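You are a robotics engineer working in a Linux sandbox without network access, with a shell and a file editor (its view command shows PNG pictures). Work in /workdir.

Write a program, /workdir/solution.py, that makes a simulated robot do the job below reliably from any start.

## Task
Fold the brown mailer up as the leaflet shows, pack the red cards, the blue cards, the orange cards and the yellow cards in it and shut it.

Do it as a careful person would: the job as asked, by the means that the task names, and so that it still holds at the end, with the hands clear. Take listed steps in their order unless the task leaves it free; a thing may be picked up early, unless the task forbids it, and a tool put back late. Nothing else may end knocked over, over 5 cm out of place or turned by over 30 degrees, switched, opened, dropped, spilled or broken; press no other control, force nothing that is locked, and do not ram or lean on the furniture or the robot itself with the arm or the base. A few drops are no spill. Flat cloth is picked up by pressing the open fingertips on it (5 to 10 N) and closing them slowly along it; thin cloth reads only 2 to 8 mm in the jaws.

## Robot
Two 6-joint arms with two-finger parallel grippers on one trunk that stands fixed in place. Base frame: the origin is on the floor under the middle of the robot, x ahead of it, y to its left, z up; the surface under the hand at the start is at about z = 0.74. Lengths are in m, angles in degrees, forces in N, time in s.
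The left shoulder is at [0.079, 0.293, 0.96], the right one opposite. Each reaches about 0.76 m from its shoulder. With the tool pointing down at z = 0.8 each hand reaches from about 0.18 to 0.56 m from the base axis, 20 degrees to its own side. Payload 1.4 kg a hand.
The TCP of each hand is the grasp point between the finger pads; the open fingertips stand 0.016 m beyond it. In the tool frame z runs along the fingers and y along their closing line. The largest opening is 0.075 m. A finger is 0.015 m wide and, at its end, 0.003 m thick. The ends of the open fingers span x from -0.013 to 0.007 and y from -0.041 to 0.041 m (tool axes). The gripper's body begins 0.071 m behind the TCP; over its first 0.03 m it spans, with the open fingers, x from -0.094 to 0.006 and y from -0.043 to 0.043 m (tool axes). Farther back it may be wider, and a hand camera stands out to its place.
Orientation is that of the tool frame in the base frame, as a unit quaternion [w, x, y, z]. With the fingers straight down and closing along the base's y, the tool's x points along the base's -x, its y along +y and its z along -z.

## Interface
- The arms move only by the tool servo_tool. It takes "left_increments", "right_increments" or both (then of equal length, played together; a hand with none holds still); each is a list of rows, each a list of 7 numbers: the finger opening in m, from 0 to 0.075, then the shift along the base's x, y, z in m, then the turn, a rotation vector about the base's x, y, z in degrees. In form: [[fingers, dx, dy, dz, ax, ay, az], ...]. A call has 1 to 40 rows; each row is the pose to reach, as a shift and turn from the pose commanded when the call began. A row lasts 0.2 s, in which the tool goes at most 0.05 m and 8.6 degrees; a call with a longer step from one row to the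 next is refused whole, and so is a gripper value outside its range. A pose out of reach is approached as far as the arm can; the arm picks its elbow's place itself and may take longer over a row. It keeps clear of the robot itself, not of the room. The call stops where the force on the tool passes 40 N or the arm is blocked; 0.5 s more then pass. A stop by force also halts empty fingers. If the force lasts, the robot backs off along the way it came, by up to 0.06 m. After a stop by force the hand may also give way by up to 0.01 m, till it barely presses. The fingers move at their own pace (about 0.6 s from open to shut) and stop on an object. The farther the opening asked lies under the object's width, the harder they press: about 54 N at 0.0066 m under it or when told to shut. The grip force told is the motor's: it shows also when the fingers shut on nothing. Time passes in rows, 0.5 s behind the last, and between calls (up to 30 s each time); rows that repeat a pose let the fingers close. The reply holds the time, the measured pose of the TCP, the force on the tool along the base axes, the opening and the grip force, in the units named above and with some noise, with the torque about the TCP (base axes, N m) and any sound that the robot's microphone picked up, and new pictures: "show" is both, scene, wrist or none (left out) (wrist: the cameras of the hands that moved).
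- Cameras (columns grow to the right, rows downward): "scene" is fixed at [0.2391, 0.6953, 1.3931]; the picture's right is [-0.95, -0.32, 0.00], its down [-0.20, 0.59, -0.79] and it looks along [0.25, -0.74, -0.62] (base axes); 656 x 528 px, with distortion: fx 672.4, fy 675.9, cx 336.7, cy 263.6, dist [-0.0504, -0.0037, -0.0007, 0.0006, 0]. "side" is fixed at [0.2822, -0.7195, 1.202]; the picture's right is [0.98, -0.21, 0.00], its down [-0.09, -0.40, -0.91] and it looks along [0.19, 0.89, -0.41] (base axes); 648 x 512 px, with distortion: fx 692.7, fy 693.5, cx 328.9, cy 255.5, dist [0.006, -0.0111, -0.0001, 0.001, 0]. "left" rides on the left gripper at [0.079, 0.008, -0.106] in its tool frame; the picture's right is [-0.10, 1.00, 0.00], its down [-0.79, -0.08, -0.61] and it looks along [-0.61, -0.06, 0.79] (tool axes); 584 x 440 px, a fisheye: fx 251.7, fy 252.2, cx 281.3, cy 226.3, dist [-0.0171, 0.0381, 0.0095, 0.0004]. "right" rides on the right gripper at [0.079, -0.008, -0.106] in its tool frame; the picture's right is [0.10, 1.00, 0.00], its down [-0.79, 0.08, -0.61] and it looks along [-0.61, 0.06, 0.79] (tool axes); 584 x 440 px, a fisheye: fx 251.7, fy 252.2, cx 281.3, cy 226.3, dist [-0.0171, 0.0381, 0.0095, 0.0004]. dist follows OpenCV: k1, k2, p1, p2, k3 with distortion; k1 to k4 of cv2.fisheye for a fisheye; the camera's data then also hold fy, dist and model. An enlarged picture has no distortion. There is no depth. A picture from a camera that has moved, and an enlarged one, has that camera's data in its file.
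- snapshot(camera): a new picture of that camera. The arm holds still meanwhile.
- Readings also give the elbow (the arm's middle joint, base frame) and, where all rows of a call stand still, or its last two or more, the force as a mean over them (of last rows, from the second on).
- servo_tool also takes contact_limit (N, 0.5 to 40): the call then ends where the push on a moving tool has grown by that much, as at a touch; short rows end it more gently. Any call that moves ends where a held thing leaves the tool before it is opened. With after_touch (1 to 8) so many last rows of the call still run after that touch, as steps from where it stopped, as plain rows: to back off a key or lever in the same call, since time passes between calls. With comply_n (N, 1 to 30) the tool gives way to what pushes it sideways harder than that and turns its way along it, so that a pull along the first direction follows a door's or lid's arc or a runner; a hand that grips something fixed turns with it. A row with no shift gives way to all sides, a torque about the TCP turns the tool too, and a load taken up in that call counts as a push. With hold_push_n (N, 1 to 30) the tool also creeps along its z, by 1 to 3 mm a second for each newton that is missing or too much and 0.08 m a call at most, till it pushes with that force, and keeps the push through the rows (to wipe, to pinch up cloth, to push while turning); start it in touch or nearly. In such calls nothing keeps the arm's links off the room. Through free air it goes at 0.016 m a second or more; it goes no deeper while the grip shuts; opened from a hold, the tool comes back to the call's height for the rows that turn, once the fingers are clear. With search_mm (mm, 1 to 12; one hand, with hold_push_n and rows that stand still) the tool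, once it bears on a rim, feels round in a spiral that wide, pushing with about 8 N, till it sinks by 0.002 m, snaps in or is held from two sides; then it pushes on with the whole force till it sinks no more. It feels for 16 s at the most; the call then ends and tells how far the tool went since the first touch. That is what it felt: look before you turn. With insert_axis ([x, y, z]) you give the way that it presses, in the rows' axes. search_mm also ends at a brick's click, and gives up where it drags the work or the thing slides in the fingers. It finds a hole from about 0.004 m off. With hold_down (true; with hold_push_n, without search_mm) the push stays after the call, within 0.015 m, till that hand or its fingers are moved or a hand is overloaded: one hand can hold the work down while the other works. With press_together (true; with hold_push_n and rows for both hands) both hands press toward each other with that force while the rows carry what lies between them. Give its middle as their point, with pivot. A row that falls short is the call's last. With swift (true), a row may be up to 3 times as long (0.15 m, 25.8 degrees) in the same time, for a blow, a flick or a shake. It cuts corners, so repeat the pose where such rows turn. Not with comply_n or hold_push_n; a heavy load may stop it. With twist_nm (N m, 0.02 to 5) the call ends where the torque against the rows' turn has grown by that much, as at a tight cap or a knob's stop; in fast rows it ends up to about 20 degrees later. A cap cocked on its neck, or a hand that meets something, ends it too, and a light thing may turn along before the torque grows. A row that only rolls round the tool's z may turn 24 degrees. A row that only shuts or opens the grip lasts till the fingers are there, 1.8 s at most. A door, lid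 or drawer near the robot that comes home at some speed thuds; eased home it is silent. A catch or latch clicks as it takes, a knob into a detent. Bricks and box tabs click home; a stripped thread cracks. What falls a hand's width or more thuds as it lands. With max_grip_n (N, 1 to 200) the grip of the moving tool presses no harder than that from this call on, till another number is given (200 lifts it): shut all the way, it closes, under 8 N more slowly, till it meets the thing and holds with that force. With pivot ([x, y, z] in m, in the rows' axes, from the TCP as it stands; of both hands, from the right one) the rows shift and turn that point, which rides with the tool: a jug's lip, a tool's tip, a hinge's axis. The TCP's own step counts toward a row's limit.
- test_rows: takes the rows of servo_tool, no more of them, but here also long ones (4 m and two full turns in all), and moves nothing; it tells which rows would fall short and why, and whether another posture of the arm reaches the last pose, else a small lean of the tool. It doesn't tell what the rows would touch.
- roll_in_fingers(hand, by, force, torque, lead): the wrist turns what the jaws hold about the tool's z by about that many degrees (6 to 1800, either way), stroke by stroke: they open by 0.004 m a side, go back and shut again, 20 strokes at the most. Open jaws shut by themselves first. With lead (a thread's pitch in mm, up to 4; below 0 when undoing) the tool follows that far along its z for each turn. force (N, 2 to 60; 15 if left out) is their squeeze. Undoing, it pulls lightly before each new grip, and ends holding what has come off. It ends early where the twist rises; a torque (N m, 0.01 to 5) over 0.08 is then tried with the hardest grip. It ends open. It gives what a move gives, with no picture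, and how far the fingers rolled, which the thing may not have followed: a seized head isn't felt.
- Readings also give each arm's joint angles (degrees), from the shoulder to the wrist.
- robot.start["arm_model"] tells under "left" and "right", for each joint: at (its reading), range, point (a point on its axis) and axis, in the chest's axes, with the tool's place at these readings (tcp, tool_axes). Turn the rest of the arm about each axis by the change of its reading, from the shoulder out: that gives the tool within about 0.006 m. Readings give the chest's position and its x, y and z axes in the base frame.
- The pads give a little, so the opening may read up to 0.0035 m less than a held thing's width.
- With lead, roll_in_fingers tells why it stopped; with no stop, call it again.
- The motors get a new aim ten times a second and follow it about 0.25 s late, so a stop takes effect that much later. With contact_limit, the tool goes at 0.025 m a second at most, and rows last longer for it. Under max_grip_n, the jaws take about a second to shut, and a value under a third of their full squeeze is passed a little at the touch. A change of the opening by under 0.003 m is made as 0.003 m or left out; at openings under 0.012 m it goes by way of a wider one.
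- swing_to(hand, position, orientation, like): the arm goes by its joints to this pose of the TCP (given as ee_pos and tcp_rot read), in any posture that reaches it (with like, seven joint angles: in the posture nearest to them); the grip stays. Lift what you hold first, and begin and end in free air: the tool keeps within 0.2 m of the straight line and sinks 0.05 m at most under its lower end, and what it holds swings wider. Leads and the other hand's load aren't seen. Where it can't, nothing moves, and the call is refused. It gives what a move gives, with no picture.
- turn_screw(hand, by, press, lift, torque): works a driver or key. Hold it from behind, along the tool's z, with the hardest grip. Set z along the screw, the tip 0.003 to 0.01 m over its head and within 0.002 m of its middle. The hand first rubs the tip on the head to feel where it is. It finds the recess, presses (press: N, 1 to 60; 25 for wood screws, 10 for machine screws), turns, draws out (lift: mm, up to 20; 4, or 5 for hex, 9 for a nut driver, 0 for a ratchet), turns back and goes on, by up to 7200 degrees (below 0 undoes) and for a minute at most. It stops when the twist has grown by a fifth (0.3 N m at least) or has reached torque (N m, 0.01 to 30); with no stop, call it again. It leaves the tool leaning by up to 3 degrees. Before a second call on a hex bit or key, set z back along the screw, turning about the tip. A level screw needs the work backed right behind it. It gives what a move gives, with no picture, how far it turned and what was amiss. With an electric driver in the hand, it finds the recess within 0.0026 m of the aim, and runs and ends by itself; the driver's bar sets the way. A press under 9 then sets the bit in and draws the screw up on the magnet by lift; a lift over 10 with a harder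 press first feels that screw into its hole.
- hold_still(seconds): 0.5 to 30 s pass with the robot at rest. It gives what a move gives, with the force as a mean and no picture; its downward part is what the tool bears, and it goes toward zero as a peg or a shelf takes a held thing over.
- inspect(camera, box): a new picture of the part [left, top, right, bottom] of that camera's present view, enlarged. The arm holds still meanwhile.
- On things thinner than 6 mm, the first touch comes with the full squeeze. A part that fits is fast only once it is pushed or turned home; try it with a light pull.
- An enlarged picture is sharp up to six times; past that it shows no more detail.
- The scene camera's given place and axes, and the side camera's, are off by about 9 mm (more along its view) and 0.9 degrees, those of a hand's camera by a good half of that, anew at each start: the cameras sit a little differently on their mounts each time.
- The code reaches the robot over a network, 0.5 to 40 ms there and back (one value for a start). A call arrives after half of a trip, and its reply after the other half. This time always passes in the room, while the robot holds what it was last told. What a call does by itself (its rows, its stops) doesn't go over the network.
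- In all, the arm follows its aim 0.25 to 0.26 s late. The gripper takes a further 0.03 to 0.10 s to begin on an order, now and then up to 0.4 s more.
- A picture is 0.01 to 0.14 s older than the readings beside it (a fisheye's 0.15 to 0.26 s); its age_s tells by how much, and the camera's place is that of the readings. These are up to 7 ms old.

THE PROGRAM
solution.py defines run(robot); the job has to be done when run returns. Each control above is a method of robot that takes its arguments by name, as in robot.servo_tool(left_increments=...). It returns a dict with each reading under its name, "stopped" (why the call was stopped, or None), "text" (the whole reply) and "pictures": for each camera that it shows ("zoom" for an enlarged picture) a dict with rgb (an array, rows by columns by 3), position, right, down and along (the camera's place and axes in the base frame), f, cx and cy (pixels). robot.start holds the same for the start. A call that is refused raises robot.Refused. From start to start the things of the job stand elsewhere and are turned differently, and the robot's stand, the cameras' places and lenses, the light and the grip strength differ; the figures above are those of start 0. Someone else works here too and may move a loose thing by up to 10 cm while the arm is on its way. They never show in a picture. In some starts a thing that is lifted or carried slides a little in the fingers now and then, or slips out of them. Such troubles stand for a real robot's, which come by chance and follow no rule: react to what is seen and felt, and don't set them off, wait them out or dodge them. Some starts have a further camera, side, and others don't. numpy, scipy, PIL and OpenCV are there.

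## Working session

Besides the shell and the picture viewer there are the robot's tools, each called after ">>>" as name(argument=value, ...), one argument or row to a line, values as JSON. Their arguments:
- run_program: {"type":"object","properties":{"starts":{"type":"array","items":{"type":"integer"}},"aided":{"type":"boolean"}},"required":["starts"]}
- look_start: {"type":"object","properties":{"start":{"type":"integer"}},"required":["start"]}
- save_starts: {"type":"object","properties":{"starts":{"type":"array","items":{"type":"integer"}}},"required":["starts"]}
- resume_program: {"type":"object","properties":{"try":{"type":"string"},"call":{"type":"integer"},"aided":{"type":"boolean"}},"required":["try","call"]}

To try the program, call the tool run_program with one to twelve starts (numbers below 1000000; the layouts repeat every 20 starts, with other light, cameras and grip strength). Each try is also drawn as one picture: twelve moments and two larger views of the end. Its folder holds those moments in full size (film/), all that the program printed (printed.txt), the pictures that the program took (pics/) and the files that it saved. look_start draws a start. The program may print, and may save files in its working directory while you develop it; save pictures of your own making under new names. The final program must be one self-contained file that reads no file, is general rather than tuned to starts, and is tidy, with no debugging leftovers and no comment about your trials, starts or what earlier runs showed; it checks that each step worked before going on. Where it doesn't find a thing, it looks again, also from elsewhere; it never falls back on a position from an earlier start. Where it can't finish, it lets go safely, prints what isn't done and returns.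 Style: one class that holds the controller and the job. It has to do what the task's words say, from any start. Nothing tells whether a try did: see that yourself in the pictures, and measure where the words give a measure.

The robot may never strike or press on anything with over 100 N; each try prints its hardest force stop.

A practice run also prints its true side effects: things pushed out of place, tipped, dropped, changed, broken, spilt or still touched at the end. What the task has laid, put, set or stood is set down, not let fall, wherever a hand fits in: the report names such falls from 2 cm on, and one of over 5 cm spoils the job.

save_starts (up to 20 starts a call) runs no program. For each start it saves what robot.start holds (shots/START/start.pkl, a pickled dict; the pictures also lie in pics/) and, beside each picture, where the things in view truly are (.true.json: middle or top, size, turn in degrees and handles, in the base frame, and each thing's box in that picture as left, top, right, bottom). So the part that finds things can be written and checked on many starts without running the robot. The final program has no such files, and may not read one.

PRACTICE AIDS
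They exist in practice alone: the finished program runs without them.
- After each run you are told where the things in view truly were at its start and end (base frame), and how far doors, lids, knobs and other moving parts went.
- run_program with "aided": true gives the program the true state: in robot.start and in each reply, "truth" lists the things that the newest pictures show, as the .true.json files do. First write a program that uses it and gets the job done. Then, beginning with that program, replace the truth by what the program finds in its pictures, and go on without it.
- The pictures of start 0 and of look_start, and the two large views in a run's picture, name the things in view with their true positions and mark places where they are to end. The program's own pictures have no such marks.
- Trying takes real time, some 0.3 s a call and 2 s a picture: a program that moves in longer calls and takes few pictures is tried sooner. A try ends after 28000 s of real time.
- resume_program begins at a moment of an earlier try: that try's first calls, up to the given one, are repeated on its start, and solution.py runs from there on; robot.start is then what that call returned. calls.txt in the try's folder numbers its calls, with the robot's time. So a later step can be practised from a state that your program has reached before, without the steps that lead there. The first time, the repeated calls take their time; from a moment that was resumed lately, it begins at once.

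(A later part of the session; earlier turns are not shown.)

```bash
cd /workdir; sed -n 1,420p solution.py
```

```text
"""Folds a roll-end mailer, packs four packs of cards in it and shuts it.

Lengths are in mm and angles in degrees, except joint angles (radians). The mailer's frame has its
origin in the middle of the base panel, u toward the lid, v to the left and w up.
"""
import re
from collections import namedtuple
from contextlib import suppress
from functools import partial
from itertools import islice, product

import cv2
import numpy as np
from scipy.optimize import least_squares, minimize
from scipy.spatial.transform import Rotation

LEFT, RIGHT = 1, -1
HAND = {LEFT: 'left', RIGHT: 'right'}
JOINTS = [0, 1, 3, 4, 5, 6]
U, V, W = np.eye(3)

SERVO_GIVE = np.radians([0.72, 0.72, 0.72, 5.3, 5.3, 5.3])  # per N m
DRIVE_GIVE = np.radians([0.0, 0.04, 0.14, 0.5, 0.5, 0.5])  # per N m, unseen by the encoders
JOINT_LAG = np.radians([0.12, 0.3, 0.25, 0.2, 0.23, 0.14])  # from friction
BACKLASH = np.radians([0.12, 0, 0, 0, 0, 0])
LINK_WEIGHT = 9.81 * np.array([0.2, 1.47, 0.98, 0.47, 0.40, 0.75])
TIP = np.array([-3.0, 0.0, 16.0])
CORNER = np.array([3.0, 0.0, 16.0])  # of the fingertip, on the camera's side
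# Balls that hold the gripper's body and its camera: x, y, z in the tool's frame, and the radius.
BULK = np.array([(90, 0, -118, 18), (45, 0, -125, 8), (-44, 0, -105, 28), (-44, 0, -135, 28), (-88, 0, -66, 10),
                 (-3, 38, -85, 10), (-3, -38, -85, 10), (-78, 35, -88, 10), (-78, -35, -88, 10)], float)
JOINT_MARGIN = np.radians([6, 6, 20, 6, 6, 6])
HALF = 1.5  # half the card's thickness
COLOURS = 'red', 'blue', 'orange', 'yellow'
PACK = np.array([34, 22.5, 9])  # half of a pack's size
STANCES = (0, 0, 0), (90, 0, 0), (0, 90, 0), (0, 55, 0), (0, -55, 0)  # of a pack: flat, on edge, on end, leaning
LOW, HIGH = 26, 74  # how high a pack is carried: over other packs, and over walls
TILTS = 22, 30, 10, 37, 0, -12, 26, 16  # of the hand along a pack that it takes
# How a hand may lean to draw a pack along: a fingertip that leans by more than 43 degrees slips.
DRAG_TILTS = ((0, 38, 0), (0, 38, 20), (0, 25, 0), (25, 25, 0), (0, 25, 70), (-33, 20, 90), (33, 20, 0), (0, 38, 45),
              (0, 41, 10), (-38, 0, 90), (-38, 0, 110), (38, 0, -45), (-41, 0, 105), (41, 0, -75), (35, 22, -40),
              (-40, -8, 120))
# Each pack's place in the box, u and side, and how the hand rolls there to lean away from the nearer wall.
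QUARTERS = dict(zip(COLOURS, [(30, LEFT, -16), (30, RIGHT, -16), (-26, LEFT, 11), (-26, RIGHT, 11)]))
PACKING_TILTS = 22, 28, 16  # of the hand, that keep it clear of the box's side walls
REACHES = 16, 12, 8, 6, 4, 3, 2, 2  # pixels searched for an edge, round by round
OUTLINE = 0.55  # the evidence of an edge that shows only as card against table
TABLE = 740.0
CELL = 4.0
GRID = np.stack(np.meshgrid(np.arange(80, 880, CELL), np.arange(-520, 520, CELL), TABLE, indexing='ij'), -1)[:, :, 0]
WORKTOP = GRID[50:140, 50:190]
GREEN = -0.04, 0.11, 100  # how red, how yellow and how bright the table top is

# Where a hand looks at the flat blank from: x, y, height, and how it leans out, ahead and swings.
LOOKOUTS = [(360, 230, 130, 40, 10, 0), (400, 160, 110, 0, -25, -55), (290, 0, 130, -15, -15, -55),
            (290, -30, 160, 0, 42, 0), (290, 150, 160, -25, 42, 0), (360, 160, 110, 55, 42, 30),
            (330, 80, 110, 0, -25, 115), (480, 80, 160, -15, 5, 115), (380, 120, 140, 0, 20, 80),
            (440, 230, 110, -25, 42, 60), (440, 270, 170, 0, 15, 0), (300, 290, 170, 0, 5, 0)]

View = namedtuple('View', 'picture maps eye play')
Way = namedtuple('Way', 'pose grip push at', defaults=[np.zeros(3), TIP])
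Fit = namedtuple('Fit', 'score box angles')
Shift = namedtuple('Shift', 'colour hand held tilt spot ways')
Panel = namedtuple('Panel', 'parent axis point outline')


def sin(a):
    return np.sin(np.radians(a))


def cos(a):
    return np.cos(np.radians(a))


def unit(v):
    return np.asarray(v, float) / np.linalg.norm(v)


def rot(v):
    return cv2.Rodrigues(np.asarray(v, float))[0]


def turn(axis, angle):
    return rot(np.asarray(axis) * np.radians(angle))


def rotvec(R):
    return Rotation.from_matrix(R).as_rotvec()


def pose(R, p):
    T = np.eye(4)
    T[:3, :3], T[:3, 3] = R, p
    return T


def inv(T):
    return pose(T[:3, :3].T, -T[:3, :3].T @ T[:3, 3])


def hinge(axis, point, radians):
    R = rot(np.asarray(axis) * radians)
    return pose(R, point - R @ point)


def apply(T, P):
    return np.asarray(P, float) @ T[:3, :3].T + T[:3, 3]


def blend(A, B, t):
    R = rot(t * rotvec(B[:3, :3] @ A[:3, :3].T)) @ A[:3, :3]
    return pose(R, A[:3, 3] + t * (B[:3, 3] - A[:3, 3]))


def lean(side, out=0.0, ahead=0.0, swing=0.0):
    """Fingers down and camera toward the robot; the wrist then leans `out` to its side, the fingers
    point `ahead`, and the camera swings outward about the upright."""
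    return turn(W, -side * swing) @ turn(U, -side * out) @ turn(V, 180 - ahead)


def drawn_back(way, by):
    """The way point moved back along the fingers."""
    return way._replace(pose=way.pose @ pose(np.eye(3), -by * W))


def inside(outline, P):
    x, y = P[:, 0, None], P[:, 1, None]
    a, b = outline, np.roll(outline, -1, 0)
    cross = (b[:, 0] - a[:, 0]) * (y - a[:, 1]) / (b[:, 1] - a[:, 1] + 1e-12) + a[:, 0]
    return (((a[:, 1] > y) != (b[:, 1] > y)) & (x < cross)).sum(1) % 2 == 1


def finger_points(grip, which=(1, -1)):
    """Points on the fingers' faces, in the tool's frame."""
    h = np.r_[np.arange(0, 40, 1.0), np.arange(40, 79, 3.0)][:, None]
    back = np.interp(h, [0, 48, 60, 66], [-9, -50, -72, -92])
    x = back + (3.5 - back) * np.linspace(0, 1, 7)
    thick = np.interp(h, [0, 26, 65], [2.5, 7, 23])
    faces = [np.broadcast_arrays(x, k * (grip / 2 + t), TIP[2] - h) for k in which for t in (0, thick)]
    return np.concatenate([np.stack(f, -1).reshape(-1, 3) for f in faces])


def blank_panels():
    panels = {}

    def add(name, parent, axis, point, outline):
        panels[name] = Panel(parent, axis, np.array(point, float), np.array(outline, float))

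    def mirror(points):
        return [(u, -v) for u, v in points][::-1]

    notch = [(-121.7 + 11 * cos(a), 11 * sin(a)) for a in np.linspace(90, -90, 7)]
    corner = [(278 + 20 * cos(a), 57 + 20 * sin(a)) for a in np.linspace(0, 90, 5)] + [(246.6, 77)]
    ear = [(67.3, 90), (120, 90), (117, 126), (104, 148.7), (71, 148.7), (67.3, 145)]
    half = [(61.2, 158.1), (58.5, 213.2), (46, 213.2), (43.5, 216.6), (24, 216.6), (21.5, 213.2)]
    wing = [(124, 82), (240, 82), (224, 130), (177, 130), (160, 122.3), (143, 111), (131, 98)]
    add('base', None, V, (0, 0, 0), [(-64, -93.3), (64, -93.3), (64, 93.3), (-64, 93.3)])
    add('front', 'base', V, (-64, 0, 0), [(-64, -90), (-64, 90), (-121.7, 90)] + notch + [(-121.7, -90)])
    add('back', 'base', -V, (64, 0, 0), [(64, -90), (122.3, -90), (122.3, 90), (64, 90)])
    add('lid', 'back', -V, (122.3, 0, 0), [(122.3, -82), (246.6, -82), (246.6, 82), (122.3, 82)])
    add('flap', 'lid', -V, (246.6, 0, 0), mirror(corner) + corner)
    for s in HAND:
        for name, parent, v, outline in (
                ('back ear', 'back', 90, ear),
                ('front ear', 'front', 90, [(-u, v) for u, v in ear][::-1]),
                ('outer', 'base', 93.3, [(-65.5, 93.3), (65.5, 93.3), (65.5, 151.3), (-65.5, 151.3)]),
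                ('top', ('outer', s), 151.3, [(-61.5, 151.3), (61.5, 151.3), (61.2, 158.1), (-61.2, 158.1)]),
                ('inner', ('top', s), 158.1, half + [(-u, v) for u, v in half][::-1]),
                ('wing', 'lid', 82, wing)):
            add((name, s), parent, s * U, (0, s * v, 0), outline if s > 0 else mirror(outline))
    return panels


PANELS = blank_panels()


def panel_poses(angles):
    """Where each panel's flat coordinates lie in the mailer's frame, for these crease angles."""
    poses = {None: np.eye(4)}
    for name, p in PANELS.items():
        poses[name] = poses[p.parent] @ hinge(p.axis, p.point, np.radians(angles.get(name, 0)))
    return poses


def rim(outline, step=5):
    """Points along an outline, and the outward direction at each."""
    points, normals = [], []
    for a, b in zip(outline, np.roll(outline, -1, 0)):
        count = max(1, round(np.linalg.norm(b - a) / step))
        normal = unit([b[1] - a[1], a[0] - b[0]])
        points += [a + (b - a) * (i + 0.5) / count for i in range(count)]
        normals += [-normal if inside(outline, ((a + b) / 2 + normal)[None])[0] else normal] * count
    return np.c_[points, np.zeros(len(points))], np.c_[normals, np.zeros(len(points))]


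RIM, RIM_OUT = map(np.concatenate, zip(*(rim(p.outline) for p in PANELS.values())))
RIM_PANEL = np.concatenate([[i] * len(rim(p.outline)[0]) for i, p in enumerate(PANELS.values())])


def frames(box, angles):
    poses = panel_poses(angles)
    return box @ np.array([poses[name] for name in PANELS])


def carried(poses, P):
    return np.einsum('nij,nj->ni', poses[:, :3, :3], P) + poses[:, :3, 3]


def first_hit(poses, eye, P, own):
    """How far behind each point the ray from the eye meets a panel other than the point's own."""
    behind = np.full(len(P), np.inf)
    for i, (T, panel) in enumerate(zip(poses, PANELS.values())):
        e, Q = apply(inv(T), eye), apply(inv(T), P)
        t = e[2] / (e[2] - Q[:, 2] + 1e-9)
        hit = e + t[:, None] * (Q - e)
        within = ((hit[:, :2] > panel.outline.min(0)) & (hit[:, :2] < panel.outline.max(0))).all(1)
        near = np.flatnonzero((own != i) & (t > 0) & within)
        near = near[inside(panel.outline, hit[near])]
        behind[near] = np.minimum(behind[near], (t[near] - 1) * np.linalg.norm(Q[near] - e, axis=1))
    return behind


def visible_rim(poses, eye, panels):
    """Of these panels' faces toward the eye, the rim points that show: their numbers and flat coordinates."""
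    index = np.flatnonzero(np.isin(RIM_PANEL, panels))
    own = RIM_PANEL[index]
    T = poses[own]
    facing = ((eye - carried(T, RIM[index])) * T[:, :3, 2]).sum(1) / np.linalg.norm(eye - carried(T, RIM[index]), axis=1)
    flat = RIM[index] + HALF * np.sign(facing)[:, None] * W
    shows = (np.abs(facing) > 0.15) & (first_hit(poses, eye, carried(T, flat - 3.5 * RIM_OUT[index]), own) > 0)
    for beyond in (1, 3):
        shows &= first_hit(poses, eye, carried(T, RIM[index] + beyond * RIM_OUT[index]), own) > 2.5
    return index[shows], flat[shows]


def project(picture, P):
    """The pixels of points in the camera's frame."""
    fisheye = picture.get('model') == 'fisheye'
    radius = np.hypot(P[..., 0], P[..., 1]) + 1e-9
    angle = np.minimum(np.arctan2(radius, P[..., 2]), 1.4 if fisheye else 0.85)
    t = angle if fisheye else np.tan(angle)
    t = t * np.polyval([*list(picture.get('dist', []))[:4 if fisheye else 2][::-1], 1], t * t)
    focal = picture['f'], picture.get('fy', picture['f'])
    return P[..., :2] * (t / radius)[..., None] * focal + (picture['cx'], picture['cy'])


def sample(image, pixels):
    return cv2.remap(image, np.float32(pixels), None, cv2.INTER_LINEAR).astype(np.float32)


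def camera_pose(picture):
    axes = Rotation.from_matrix(np.c_[picture['right'], picture['down'], picture['along']])
    return pose(axes.as_matrix(), 1000 * np.array(picture['position']))


def materials(picture):
    """A picture's masks of card, table and paper and of the packs' colours, and its shade and hue.
    The green table top tells the camera's colour cast; glare makes colours paler."""
    r, g, b = cv2.GaussianBlur(picture['rgb'].astype(np.float32), (0, 0), 0.7).transpose(2, 0, 1)
    red, yellow = (r - g) / (r + g + 8), (g - b) / (g + b + 8)
    top = sample(np.dstack([red, yellow, g]), project(picture, apply(inv(camera_pose(picture)), WORKTOP)))
    green = top[(top[..., 0] < 0.005) & (np.abs(top[..., 1] - 0.1) < 0.055) & (top[..., 2] > 50)] - GREEN
    cast = np.median(np.r_[green, np.zeros((100, 3))], 0).astype(np.float32)
    red, yellow = red - cast[0], yellow - cast[1]
    glare, bright = np.clip((r - 215) / 30, 0, 1), g > np.clip(135 + 1.3 * cast[2], 130, 200)
    lemon = (red > -0.04 * glare) & (red < 0.16) & (yellow > np.maximum(0.19, 0.22 + 0.9 * red + glare * (red - 0.08)))
    orange = (red > np.where(r > 140, 0.16 - 0.1 * glare, 0.24)) & (yellow > np.maximum(0.85 * red, 0.26 - 0.05 * glare)) & ~lemon
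    masks = dict(card=(red > 0.02) & (red < 0.24) & (yellow > 0.09) & (yellow < 0.22 + 0.9 * red) & (r > 25) & ~orange,
                 table=(red < 0.005) & (yellow > 0.02) & (yellow - red > 0.1) & (g > 25) & (r < 225),
                 paper=(np.abs(red - 0.02) < 0.05) & (np.abs(yellow - 0.03) < 0.06) & bright,
                 red=(red > 0.2) & (yellow < 0.65 * red), orange=orange, yellow=lemon,
                 blue=(red < -0.05) & (yellow < -0.04))
    return {'shade': np.dstack([np.log(r + 12), 1.5 * red]), **{name: np.uint8(mask) for name, mask in masks.items()}}


def pixels(view, P):
    return project(view.picture, apply(inv(view.eye), P))


def from_above(view, material, height):
    """A material's mask on the map's grid, at a height over the table."""
    return sample(view.maps[material], pixels(view, GRID + height * W))


def edge_evidence(view, poses, reach, panels=range(len(PANELS)), outline=0.0):
    """Searches the picture across each visible rim point for the end of a plain card face. Gives the
    points' numbers and flat coordinates, their pixels and normals, and the evidence in half pixels."""
    index, flat = visible_rim(poses, view.eye[:3, 3], panels)
    T, out = poses[RIM_PANEL[index]], RIM_OUT[index]
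    at, along, beyond = (pixels(view, carried(T, flat + d)) for d in (0, np.cross(out, W), out))
    normal = (along - at)[:, ::-1] * (1, -1)
    normal *= (np.sign((normal * (beyond - at)).sum(1)) / (np.linalg.norm(normal, axis=1) + 1e-9))[:, None]
    lines = at[:, None] + np.arange(-reach - 7, reach + 1.1, 0.5)[:, None] * normal[:, None]
    if not len(at):
        return index, flat, at, normal, np.zeros((0, 4 * reach + 1))
    shade, card, table = (sample(view.maps[name], lines) for name in ('shade', 'card', 'table'))
    step = np.linalg.norm(shade[:, 4:] - shade[:, :-4], axis=2)
    rough = np.max([step[:, i:i - 12] for i in range(7)], 0)
    evidence = np.tanh(np.maximum(0, step[:, 12:] - 1.2 * rough - 0.02) / 0.2)
    evidence = np.maximum(evidence, outline * card[:, 10:-6] * table[:, 16:])
    return index, flat, at, normal, (evidence - 0.3) * card[:, 8:-8] - 0.5 * table[:, 8:-8]


def support(views, box, angles, reach=1, **options):
    """For each rim point that the views should show, how well they do."""
    poses = frames(box, angles)
    return np.concatenate([edge_evidence(view, poses, reach, **options)[4].max(1) for view in views])


def agreement(views, box, angles):
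    """The share of the mailer's edges that the views show, less much for each that has bare table in its place."""
    evidence = support(views, box, angles, outline=OUTLINE)
    return ((evidence > 0.2).sum() - 6 * (evidence < -0.4).sum()) / max(1, len(evidence))


def nudged(T, x):
    return T @ pose(rot(np.radians(x[3:])), x[:3])


def refine(views, box, angles, play, loose, reaches):
    """Fits the mailer's place, the crease angles in `loose` and the cameras' poses to the pictures' edges.
    `play` and `loose` tell how far each may be off; gives all three anew."""
    spread = np.r_[play, list(loose.values()), np.ravel([np.repeat(view.play, 3) for view in views])]
    first = 3 + len(loose)

    def state(x):
        x = x * spread
        return (nudged(box, np.r_[x[:2], 0, 0, 0, x[2]]), {**angles, **{n: angles.get(n, 0) + d for n, d in zip(loose, x[3:])}},
                [view._replace(eye=nudged(view.eye, d)) for view, d in zip(views, x[first:].reshape(-1, 6))])

    def offsets(x, matches):
        *mailer, seen = state(x)
        poses = frames(*mailer)
        return np.concatenate([((pixels(view, carried(poses[own], flat)) - target) * normal).sum(1)
                               for view, (own, flat, target, normal) in zip(seen, matches)])

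    x = np.zeros(len(spread))
    for reach in reaches:
        *mailer, seen = state(x)
        matches = []
        for view in seen:
            index, flat, at, normal, evidence = edge_evidence(view, frames(*mailer), reach)
            shifts = np.linspace(-reach, reach, evidence.shape[1])
            peak = shifts[(evidence - 0.3 * np.abs(shifts) / reach).argmax(1)]
            weights = np.maximum(0, evidence) ** 2 * (np.abs(shifts - peak[:, None]) <= 1.5)
            good = weights.max(1) > 0.01
            target = at[good] + normal[good] * (weights[good] @ shifts / weights[good].sum(1))[:, None]
            matches.append((RIM_PANEL[index[good]], flat[good], target, normal[good]))
        error = offsets(x, matches)
        J = np.array([offsets(x + d, matches) - error for d in 1e-4 * np.eye(len(x))]).T / 1e-4
        step, scale = np.zeros(len(x)), max(0.7, reach / 4)
        for _ in range(6):
            weights = 0.4 / scale ** 2 / (1 + ((error + J @ step) / scale) ** 2) ** 1.5
            step = -np.linalg.solve(J.T @ (J * weights[:, None]) + np.eye(len(x)), J.T @ (weights * error) + x)
        x += step
    return state(x)


def footprint(outlines):
    """A mask on the map's grid of what the hulls of these sets of points cover."""
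    mask = np.zeros(GRID.shape[:2], np.uint8)
    for outline in outlines:
        cells = (np.asarray(outline)[:, 1::-1] - GRID[0, 0, 1::-1]) / CELL
        cv2.fillConvexPoly(mask, cv2.convexHull(np.int32(np.round(16 * cells))), 1, shift=4)
    return mask


def panel_corners(box, angles):
    return [apply(T, np.c_[p.outline, np.zeros(len(p.outline))]) for T, p in zip(frames(box, angles), PANELS.values())]


def grown(mask, by):
    """The mask grown by so many mm, or shrunk where that is below zero."""
    if by < 0:
        return ~grown(mask == 0, -by)
    return cv2.distanceTransform(np.uint8(mask == 0), cv2.DIST_L2, 5) <= by / CELL


def table_top(green):
    """The table on the map: the least area within a near and a left edge, square to each other, that holds the green."""
    def within_edges(R):
        cells, seen = GRID @ R, GRID[green & close] @ R
        return (cells[..., 0] >= seen[:, 0].min()) & (cells[..., 1] <= seen[:, 1].max())

    close = GRID[..., 0] < 720
    return min((within_edges(turn(W, a)) for a in np.arange(-10, 10, 0.5)), key=lambda table: table[close].sum())


def find_shape(views, box, angles, turns, within):
    """The mailer's rough place near the given one, from its shape against the table."""
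    n = int(within / CELL)
    seen = [np.pad(from_above(view, 'card', 2) - from_above(view, 'table', 2), n) for view in views]
    best = -np.inf, None
    for angle in turns:
        turned, scores = nudged(box, [0, 0, 0, 0, 0, angle]), 0
        for view, image in zip(views, seen):
            eye, corners = view.eye[:3, 3], panel_corners(turned, angles)
            shape = footprint([eye + (P - eye) * (eye[2] - TABLE - 2) / np.maximum(eye[2] - P[:, 2:], 30) for P in corners])
            template = 0.4 * shape + 0.6 * (shape > grown(shape, -28)) - (grown(shape, 28) > shape)
            scores = scores + cv2.matchTemplate(image, np.float32(template), cv2.TM_CCORR)
        if scores.max() > best[0]:
            shift = CELL * (np.array(np.unravel_index(scores.argmax(), scores.shape)) - n)
            best = scores.max(), pose(np.eye(3), [*shift, 0]) @ turned
    return best[1]


def family(name):
    """The numbers of a panel and of all that hang on it."""
    return [list(PANELS).index(name)] + [i for child, p in PANELS.items() if p.parent == name for i in family(child)]


def scan_crease(views, box, angles, name):
    """The angle of a crease at which the pictures show its panels' edges best. The front wall and its
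    flat ears are seen on edge, so there it counts for more if an edge is missing."""
    expected, doubt = angles.get(name, 0), 1.5 if name[0] == 'front ear' else 1
    tried = np.arange(min(expected - 45, -10), min(expected + 46, 96 if name == 'front' else 121), 2.5)
    evidence = (support(views, box, {**angles, name: a}, 2, panels=family(name)) for a in tried)
    return tried[np.argmax([np.minimum(e, doubt * e).sum() for e in evidence] - 0.03 * np.abs(tried - expected))]
```

```bash
cd /workdir; sed -n 420,800p solution.py
```

```text
def pack_corners(T, margin=0):
    return apply(T, (PACK + margin) * [(x, y, z) for z in (1, -1) for x, y in ((1, 1), (1, -1), (-1, -1), (-1, 1))])


def covered(packs, margin=0):
    return grown(footprint(map(pack_corners, packs)), margin)


def pack_pixels(views, colour, T):
    """Of the pixels that a pack at that pose covers: how many have its colour, its label's, and a wrong one."""
    counts = np.zeros(3)
    for view in views:
        hull = cv2.convexHull(np.float32(pixels(view, pack_corners(T))))[:, 0]
        low = np.maximum(np.int32(hull.min(0)) - 2, 0)
        window = np.s_[low[1]:max(0, int(hull[:, 1].max()) + 3), low[0]:max(0, int(hull[:, 0].max()) + 3)]
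        part = {name: image[window] for name, image in view.maps.items()}
        wrong = 0.3 * part['card'] + sum(part[name] for name in ('table', *COLOURS) if name != colour)
        if wrong.size:
            mask = cv2.fillConvexPoly(np.zeros(wrong.shape, np.uint8), np.int32(16 * (hull - low)), 255, cv2.LINE_AA, 4) / 255
            counts += [(mask * image).sum() for image in (part[colour], part['paper'], wrong)]
    return counts


def find_pack(views, colour, where, stances=STANCES[:1]):
    """The pose of the pack of that colour within a mask of the map, or None. In doubt it lies flat."""
    tint, label = (sum(from_above(view, name, 18) for view in views) for name in (colour, 'paper'))
    tint, label = cv2.GaussianBlur(tint, (0, 0), 4), cv2.GaussianBlur(label, (0, 0), 2.5)
    likely = where * (0.4 * tint + np.minimum(tint, label))
    spot = GRID[np.unravel_index(likely.argmax(), likely.shape)]

    def fit(stance, start):
        def at(x):
            return pose(turn(W, 2 * x[2]) @ R, spot + [x[0], x[1], np.abs(R[2]) @ PACK])

        R = rot(np.radians(stance))
        best = minimize(lambda x: pack_pixels(views, colour, at(x)) @ (-1, -0.7, 1), start, method='Nelder-Mead',
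                        options=dict(initial_simplex=start + np.r_[np.zeros((1, 3)), 7 * np.eye(3)], xatol=0.2, fatol=2))
        return best.fun * (0.85 if any(stance) else 1), at(best.x)

    _, T = min((fit(stance, start) for stance in stances for start in np.outer([0, 30, 60], W)), key=lambda found: found[0])
    tint, label, wrong = pack_pixels(views, colour, T)
    return T if tint > max(100, 1.2 * wrong, 0.4 * label) else None


def on_map(image, P):
    cells = np.clip(np.round((P[..., :2] - GRID[0, 0, :2]) / CELL).astype(int), 0, np.array(image.shape) - 1)
    return image[cells[..., 0], cells[..., 1]]


class Setback(Exception):
    """A step did not work and trying again did not help."""


class Stopped(Setback):
    """A move ended before its last way point."""


class MailerPacker:
    def __init__(self, robot):
        self.robot = robot
        self.reading = robot.start
        self.arm = {s: self.load_arm(s) for s in HAND}
        self.mount = {s: inv(self.read_pose(s)) @ camera_pose(self.reading['pictures'][HAND[s]]) for s in HAND}
        self.trim = {s: np.zeros(12) for s in HAND}
        self.stand = np.eye(4)
        self.aim = {s: self.read_pose(s) for s in HAND}
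        self.goal = {s: Way(self.tool(s), 1000 * self.reading[HAND[s] + '_grip_width'], np.zeros(3)) for s in HAND}
        self.drive = {s: (self.joints(s), np.zeros(6)) for s in HAND}
        self.box = np.eye(4)
        self.angles = {}
        self.last_fit = Fit(0.7, self.box, {})
        self.locked = {}
        self.packs = {}
        self.packed = {}
        self.carried = []
        self.drags = []
        self.heard = []
        self.scene = self.table = self.ground = self.edge = None
        self.near = self.borne = self.inland = self.far = self.station = None

    # ---- Kinematics ----

    def load_arm(self, s):
        start = self.robot.start
        model = start['arm_model'][HAND[s]]
        chest = pose(np.array(start['chest axes']).T, 1000 * np.array(start['chest position']))
        axes = Rotation.from_matrix(np.array(model['tool_axes']).T).as_matrix()
        return dict(at=np.radians(model['at'])[JOINTS], range=np.radians(model['range'])[JOINTS],
                    point=apply(chest, 1000 * np.array(model['point'])[JOINTS]),
                    axis=np.array([unit(model['axis'][i]) for i in JOINTS]) @ chest[:3, :3].T,
                    tool=chest @ pose(axes, 1000 * np.array(model['tcp'])))

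    def chain(self, s, q):
        """The tool's pose, and a point on and the axis of each joint."""
        arm, T, points, axes = self.arm[s], np.eye(4), [], []
        for point, axis, angle in zip(arm['point'], arm['axis'], q - arm['at']):
            points.append(T[:3, :3] @ point + T[:3, 3])
            axes.append(T[:3, :3] @ axis)
            T = T @ hinge(axis, point, angle)
        return T @ arm['tool'], np.array(points), np.array(axes)

    def solve(self, s, target, q):
        """The joint angles near q that put the tool at the target, and whether they do."""
        q = np.array(q, float)
        for _ in range(50):
            T, points, axes = self.chain(s, q)
            error = np.r_[(target[:3, 3] - T[:3, 3]) / 1000, rotvec(target[:3, :3] @ T[:3, :3].T)]
            if np.abs(error).max() < 2e-5:
                break
            J = np.vstack([np.cross(axes, T[:3, 3] - points).T / 1000, axes.T])
            step = np.linalg.solve(J.T @ J + 1e-5 * np.eye(6), J.T @ error)
            q += step * min(1, 0.4 / np.abs(step).max())
        return q, np.abs(error).max() < 1e-3

    def weight_torque(self, s, q):
        T, P, axes = self.chain(s, q)
        centres = np.array([P[1], *(P[1:5] + P[2:6]) / 2, apply(T, [-35, 0, -100])])
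        arms = np.array([LINK_WEIGHT[i:] @ (centres[i:] - P[i]) for i in range(6)]) / 1000
        return axes[:, 1] * arms[:, 0] - axes[:, 0] * arms[:, 1]

    def slack(self, s, q):
        """How far the joints truly lie from their readings."""
        return np.radians(self.trim[s][:6]) + DRIVE_GIVE * self.weight_torque(s, q)

    def read_pose(self, s):
        w, x, y, z = self.reading[HAND[s] + '_tcp_rot']
        return pose(Rotation.from_quat([x, y, z, w]).as_matrix(), 1000 * np.array(self.reading[HAND[s] + '_ee_pos']))

    def joints(self, s):
        return self.solve(s, self.read_pose(s), np.radians(self.reading[HAND[s] + '_joint angles'])[JOINTS])[0]

    def tool(self, s):
        q = self.joints(s)
        return self.stand @ self.chain(s, q + self.slack(s, q))[0]

    def tip(self, s, point=TIP):
        return apply(inv(self.box) @ self.tool(s), point)

    def load(self, s):
        """The force with which the fingertips push, from how far the joints trail their aims."""
        q = self.joints(s)
        T, points, axes = self.chain(s, q)
        levers = np.cross(axes, apply(T, TIP) - points) / 1000
        weights = 1 / np.array([3, 3, 3, 1, 1, 1])
        torque = (self.solve(s, self.aim[s], q)[0] - self.drive[s][1] - q) / SERVO_GIVE
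        return self.box[:3, :3].T @ np.linalg.lstsq(levers * weights[:, None], torque * weights, rcond=None)[0]

    def opening(self, s):
        return 1000 * self.reading[HAND[s] + '_grip_width']

    # ---- Motion ----

    def way(self, place, R, grip=0.0, point=TIP, push=(0, 0, 0)):
        """The tool's `point` at a place in the mailer's frame, pushing with a force in N."""
        return Way(self.box @ pose(R, place - R @ point), grip, self.box[:3, :3] @ push)

    def shifted(self, way, shift=(0, 0, 0), grip=None, push=(0, 0, 0)):
        R = self.box[:3, :3]
        return Way(pose(way.pose[:3, :3], way.pose[:3, 3] + R @ shift), way.grip if grip is None else grip, R @ push, way.at)

    def within_range(self, s, q):
        """The joint angles, with the hand turned about its fingertips as far as keeps the wrist off its stops."""
        (T, _, axes), (low, high) = self.chain(s, q), self.arm[s]['range'].T
        excess = (q - np.clip(q, low + 0.05, high - 0.05))[3:]
        return self.solve(s, hinge(excess @ axes[3:], apply(T, TIP), -1) @ T, q)[0] if excess.any() else q

    def command(self, s, way, q):
        """The pose to ask for so that the soft arm reaches the way point and pushes as it says."""
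        q = self.within_range(s, self.solve(s, inv(self.stand) @ way.pose, q)[0])
        T, points, axes = self.chain(s, q)
        torque = np.cross(axes, apply(T, way.at) - points) @ way.push / 1000
        wanted = q - self.slack(s, q) + (SERVO_GIVE + DRIVE_GIVE) * torque
        last, lead = self.drive[s]
        self.drive[s] = wanted, np.clip(lead + 2 * (wanted - last), -JOINT_LAG, JOINT_LAG)
        return self.chain(s, sum(self.drive[s]))[0], q

    def move(self, paths, speed=120.0, rest=0, **options):
        """Runs the hands' way points side by side at a speed in mm/s."""
        paths = {s: [self.goal[s]] + (p if isinstance(p, list) else [p]) for s, p in paths.items()}
        rows = {s: [] for s in paths}
        q = {s: self.joints(s) for s in paths}
        for i in range(1, max(map(len, paths.values()))):
            legs = {s: (p[min(i - 1, len(p) - 1)], p[min(i, len(p) - 1)]) for s, p in paths.items()}
            count = max(self.row_count(a, b, speed) for a, b in legs.values())
            for s, (a, b) in legs.items():
                for t in np.arange(1, count + 1) / count:
                    way = Way(blend(a.pose, b.pose, t), *(x + t * (y - x) for x, y in zip(a[1:], b[1:])))
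                    aim, q[s] = self.command(s, way, q[s])
                    rows[s].append((aim, way.grip))
        for s in paths:
            rows[s] += rows[s][-1:] * rest
            self.goal[s] = paths[s][-1]
        self.play(rows, options)

    def lag(self, s):
        return self.place(self.goal[s]) - self.tip(s)

    def settle(self, s, within=1.0, most=20.0):
        """Takes out what the hand lies off its way point, unless something holds it off. Gives what is left."""
        for _ in range(4):
            before, asked = self.lag(s), self.aim[s]
            if not within < np.linalg.norm(before) < most:
                break
            self.drive[s] = self.joints(s), self.drive[s][1]
            self.aim[s] = reached = self.chain(s, sum(self.drive[s]))[0]
            self.move({s: self.goal[s]}, rest=1)
            within *= 1.25
            if np.linalg.norm(before) > 4 and abs(self.lag(s) @ before / (before @ before) - 1) < 0.1:
                self.aim[s] = asked @ inv(reached) @ self.aim[s]
                break
        return np.linalg.norm(self.lag(s))

    def catch_up(self, *hands):
        """Pulls harder for as long as hands that draw something along trail their way points."""
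        for _ in range(5):
            lags = {s: self.box[:3, :3] @ self.lag(s) * (1, 1, 0) for s in hands}
            if max(map(np.linalg.norm, lags.values())) < 4:
                break
            pushes = {s: self.goal[s].push + 0.14 * np.clip(lags[s], -15, 15) for s in hands}
            self.move({s: self.goal[s]._replace(push=pushes[s]) for s in hands}, speed=30, rest=1)

    @staticmethod
    def row_count(a, b, speed):
        shift = np.linalg.norm(b.pose[:3, 3] - a.pose[:3, 3]) + 2 * np.linalg.norm(b.push - a.push)
        angle = np.degrees(np.linalg.norm(rotvec(b.pose[:3, :3] @ a.pose[:3, :3].T)))
        return max(1, int(np.ceil(max(5 * shift / speed, angle / min(7, speed / 8), 1.5 * abs(b.grip - a.grip) / speed))))

    def play(self, rows, options):
        """Sends the rows. Where a call ends early for a slip or for a row just out of reach, goes on from there."""
        early, breaks = None, 0
        while any(rows.values()):
            rows = self.limit_steps(rows, 8 if early and early['slip'] else 45)
            increments = {HAND[s] + '_increments': [self.increment(s, *row) for row in path[:40]] for s, path in rows.items()}
            self.reading = self.robot.servo_tool(**increments, **options)
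            text, stopped, count = self.reading['text'], self.reading['stopped'], max(map(len, rows.values()))
            self.heard += re.findall('click', text)
            early = re.search(r'row (?P<row>\d+).*((?P<slip>left the tool)|short by (?P<short>[\d.]+))', text)
            done, breaks = int(early['row']) if early else min(40, count), breaks + bool(early)
            short = 1000 * float(early['short'] or 0) if early else 0
            if stopped:
                rows = {s: rows.get(s, [(self.aim[s], self.goal[s].grip)] * count) for s in HAND}
            for s, path in rows.items():
                aim = self.approached(s, path[:done], short) if HAND[s] + ' hand out of reach' in text else path[done - 1][0]
                self.aim[s] = self.read_pose(s) if stopped else aim
            if (breaks > 8 or short > 25) if early else stopped:
                self.goal.update({s: Way(self.tool(s), self.goal[s].grip) for s in rows})
                raise Stopped(stopped or 'a pose is out of reach')
            rows = {s: path[max(0, done - bool(stopped)):] for s, path in rows.items()}

    def approached(self, s, rows, short):
        """The arm's aim where the last row fell short: a hand that pushes on something still aims beyond where it is."""
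        before, asked = ([self.aim[s]] + [T for T, _ in rows])[-2:]
        if np.linalg.norm((asked - self.read_pose(s))[:3, 3]) < short + 15:
            return self.read_pose(s)
        return blend(asked, before, short / max(short, np.linalg.norm((asked - before)[:3, 3]), 1))

    def increment(self, s, aim, grip):
        shift, angles = aim[:3, 3] - self.aim[s][:3, 3], rotvec(aim[:3, :3] @ self.aim[s][:3, :3].T)
        return np.r_[np.clip(grip, 0, 75) / 1000, shift / 1000, np.degrees(angles)].tolist()

    def limit_steps(self, rows, longest):
        """Splits the rows that are longer than the robot takes, and the first into steps of that length."""
        last, split = {s: self.aim[s] for s in rows}, {s: [] for s in rows}
        for row in zip(*rows.values()):
            steps = [inv(last[s]) @ T for s, (T, _) in zip(rows, row)]
            count = int(max(max(np.linalg.norm(D[:3, 3]) / longest, np.linalg.norm(rotvec(D[:3, :3])) / 0.14) for D in steps)) + 1
            for s, (T, grip) in zip(rows, row):
                split[s] += [(blend(last[s], T, (i + 1) / count), grip) for i in range(count)]
                last[s] = T
            longest = 45
        return split

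    def against(self, angles, panel, spot, R, grip=0.0, finger=(1, -1), gap=0.0):
        """The way point with the fingertip behind a spot of a panel's outer face, as deep as lets the
        finger just touch the panel."""
        T = panel_poses(angles)[panel]
        point = TIP + V * np.mean(finger) * grip / 2
        points = (finger_points(grip, finger) - point) @ R.T @ T[:3, :3] + [*spot, 0]
        depth = points[inside(PANELS[panel].outline, points), 2].max(initial=0)
        return self.way(apply(T, [*spot, -HALF - depth - gap]), R, grip, point)

    # ---- Seeing ----

    def posture(self, s):
        """The joint angles, with the gears' backlash on the side that they last moved from."""
        return self.joints(s) - BACKLASH * self.drive[s][1] / JOINT_LAG

    def eye(self, s, q):
        return nudged(self.stand @ self.chain(s, q + self.slack(s, q))[0] @ self.mount[s], self.trim[s][6:])

    def picture(self, camera):
        picture = self.robot.snapshot(camera=camera)['pictures'][camera]
        return View(picture, materials(picture), camera_pose(picture), (9, 0.9))

    def view(self, s):
        return self.picture(HAND[s])._replace(eye=self.eye(s, self.posture(s)), play=(0.7, 0.2))

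    def lookout(self, s, x, y, height, *tilt):
        R = lean(s, *tilt)
        return Way(pose(R, [x, np.clip(self.box[1, 3], -40, 40) + s * y, TABLE + height] - R @ TIP), 75, np.zeros(3))

    def tour(self, lookouts):
        """Takes each hand's camera round the lookouts; gives the hand, its posture and the view of each."""
        shots = []
        self.move({s: self.lookout(s, *lookouts[-1]) for s in HAND})
        for s in HAND:
            for place in lookouts:
                self.move({s: self.lookout(s, *place)}, speed=160, rest=1)
                shots.append((s, self.posture(s), self.view(s)))
        return shots

    def fit_arms(self, sights):
        """Sets the joints' offsets, the cameras' mounts, the trunk's stand and the blank's place so that
        each posture puts its camera where its picture of the blank was taken from."""
        box, spread = self.box, np.r_[12, 12, 1.2, 5, 0.5, 1, np.tile([1, 1, 1, 2, 2, 2, 4, 4, 5, 0.5, 0.5, 0.5], 2)]

        def errors(x):
            y = x * spread
            self.box = nudged(box, [*y[:2], 0, 0, 0, y[2]])
            self.stand = hinge([*y[4:6], 0], np.array([380, 0, TABLE]), np.radians(1)) @ pose(np.eye(3), y[3] * W)
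            self.trim = dict(zip(HAND, y[6:].reshape(2, 12)))
            gaps = [self.mount[s] @ inv(self.box @ seen) @ self.eye(s, q) @ inv(self.mount[s]) for s, q, seen in sights]
            return np.r_[np.ravel([np.r_[D[:3, 3], 3 * np.degrees(rotvec(D[:3, :3]))] for D in gaps]) / 0.6, x]

        fit = least_squares(errors, np.zeros(len(spread)), loss='soft_l1', f_scale=2, max_nfev=15)
        return 0.6 * np.linalg.norm(errors(fit.x)[:6 * len(sights)]) / np.sqrt(1 + 6 * len(sights))

    def sight(self, view, search):
        """The view with its camera where the flat blank's edges put it, or None if they do not show."""
        if search:
            seen = find_shape([view], self.box, {}, np.arange(-9, 10, 3), 60)
            view = view._replace(eye=self.box @ inv(seen) @ view.eye)
        view, = refine([view._replace(play=(15, 3))], self.box, {}, (0.01,) * 3, {}, REACHES if search else REACHES[2:])[2]
        evidence = support([view], self.box, {})
        return view if (evidence > 0.2).sum() > max(120, 3 * (evidence < -0.15).sum()) else None

    def find_blank(self):
        """Finds the flat blank with the fixed cameras, which are each some centimetres off; gives the scene
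        camera's pose in its frame."""
        views = [self.picture(camera) for camera in ('scene', 'side') if camera in self.robot.start['pictures']]
        rough = find_shape(views, pose(np.eye(3), [330, 0, TABLE + HALF]), {}, np.arange(-45, 46, 3), 220)
        seen = [find_shape([view], rough, {}, np.arange(-9, 10, 3), 80) for view in views]
        box, _, (scene,) = refine(views[:1], seen[0], {}, (10, 10, 3), {}, REACHES)
        self.box = blend(box, seen[-1], 0.4)
        return inv(box) @ scene.eye

    def calibrate(self):
        """The arms lie some degrees from their readings: measures that against the flat blank, which
        has to lie still meanwhile. Gives the views that it took."""
        for _ in range(4):
            scene = self.find_blank()
            shots = self.tour(LOOKOUTS)
            still = agreement([self.picture('scene')._replace(eye=self.box @ scene)], self.box, {})
            if still < 0.1:
                continue
            for search in (True, False):
                views = [self.sight(view._replace(eye=self.eye(s, q)), search) for s, q, view in shots]
                sights = [(s, q, inv(self.box) @ view.eye) for (s, q, _), view in zip(shots, views) if view]
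                error = self.fit_arms(sights)
            if error < 1.5 and all(sum(hand == s for hand, *_ in sights) > 6 for s in HAND):
                self.scene = self.box @ scene
                return [view._replace(eye=self.eye(s, q)) for s, q, view in shots]
        raise Setback('the flat blank is not to be seen')

    def survey(self, views):
        """Maps the table, the packs, and how high the other things stand."""
        green, paper = (sum(from_above(view, name, 0) for view in views) for name in ('table', 'paper'))
        self.table = table_top(grown(grown(green >= 7, -8), 12))
        self.ground = 60 * grown(grown(green < 2, -44), 48)
        self.find_packs(views)
        loose = grown(footprint(panel_corners(self.box, {}) + [pack_corners(T) for T in self.packs.values()]), 12)
        hidden = (green < 2) & ~loose & (GRID[..., 0] > GRID[self.table][:, 0].min() + 20)
        other = grown(grown(hidden, -8), 8) & grown(self.table, -10)
        leaflet = 1.9 * CELL * np.cumsum(other & (paper >= 2) & (GRID[..., 0] > 550), 0)
        self.ground = np.max([36 * other, 60 * grown(other, -12), leaflet * grown(grown(leaflet, -20), 32),
                              125 * (GRID[..., 0] < 175)], 0)
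        self.choose_stations()

    def choose_stations(self):
        """The lid is creased near the robot, the back wall where the table bears all of the base, the front wall
```

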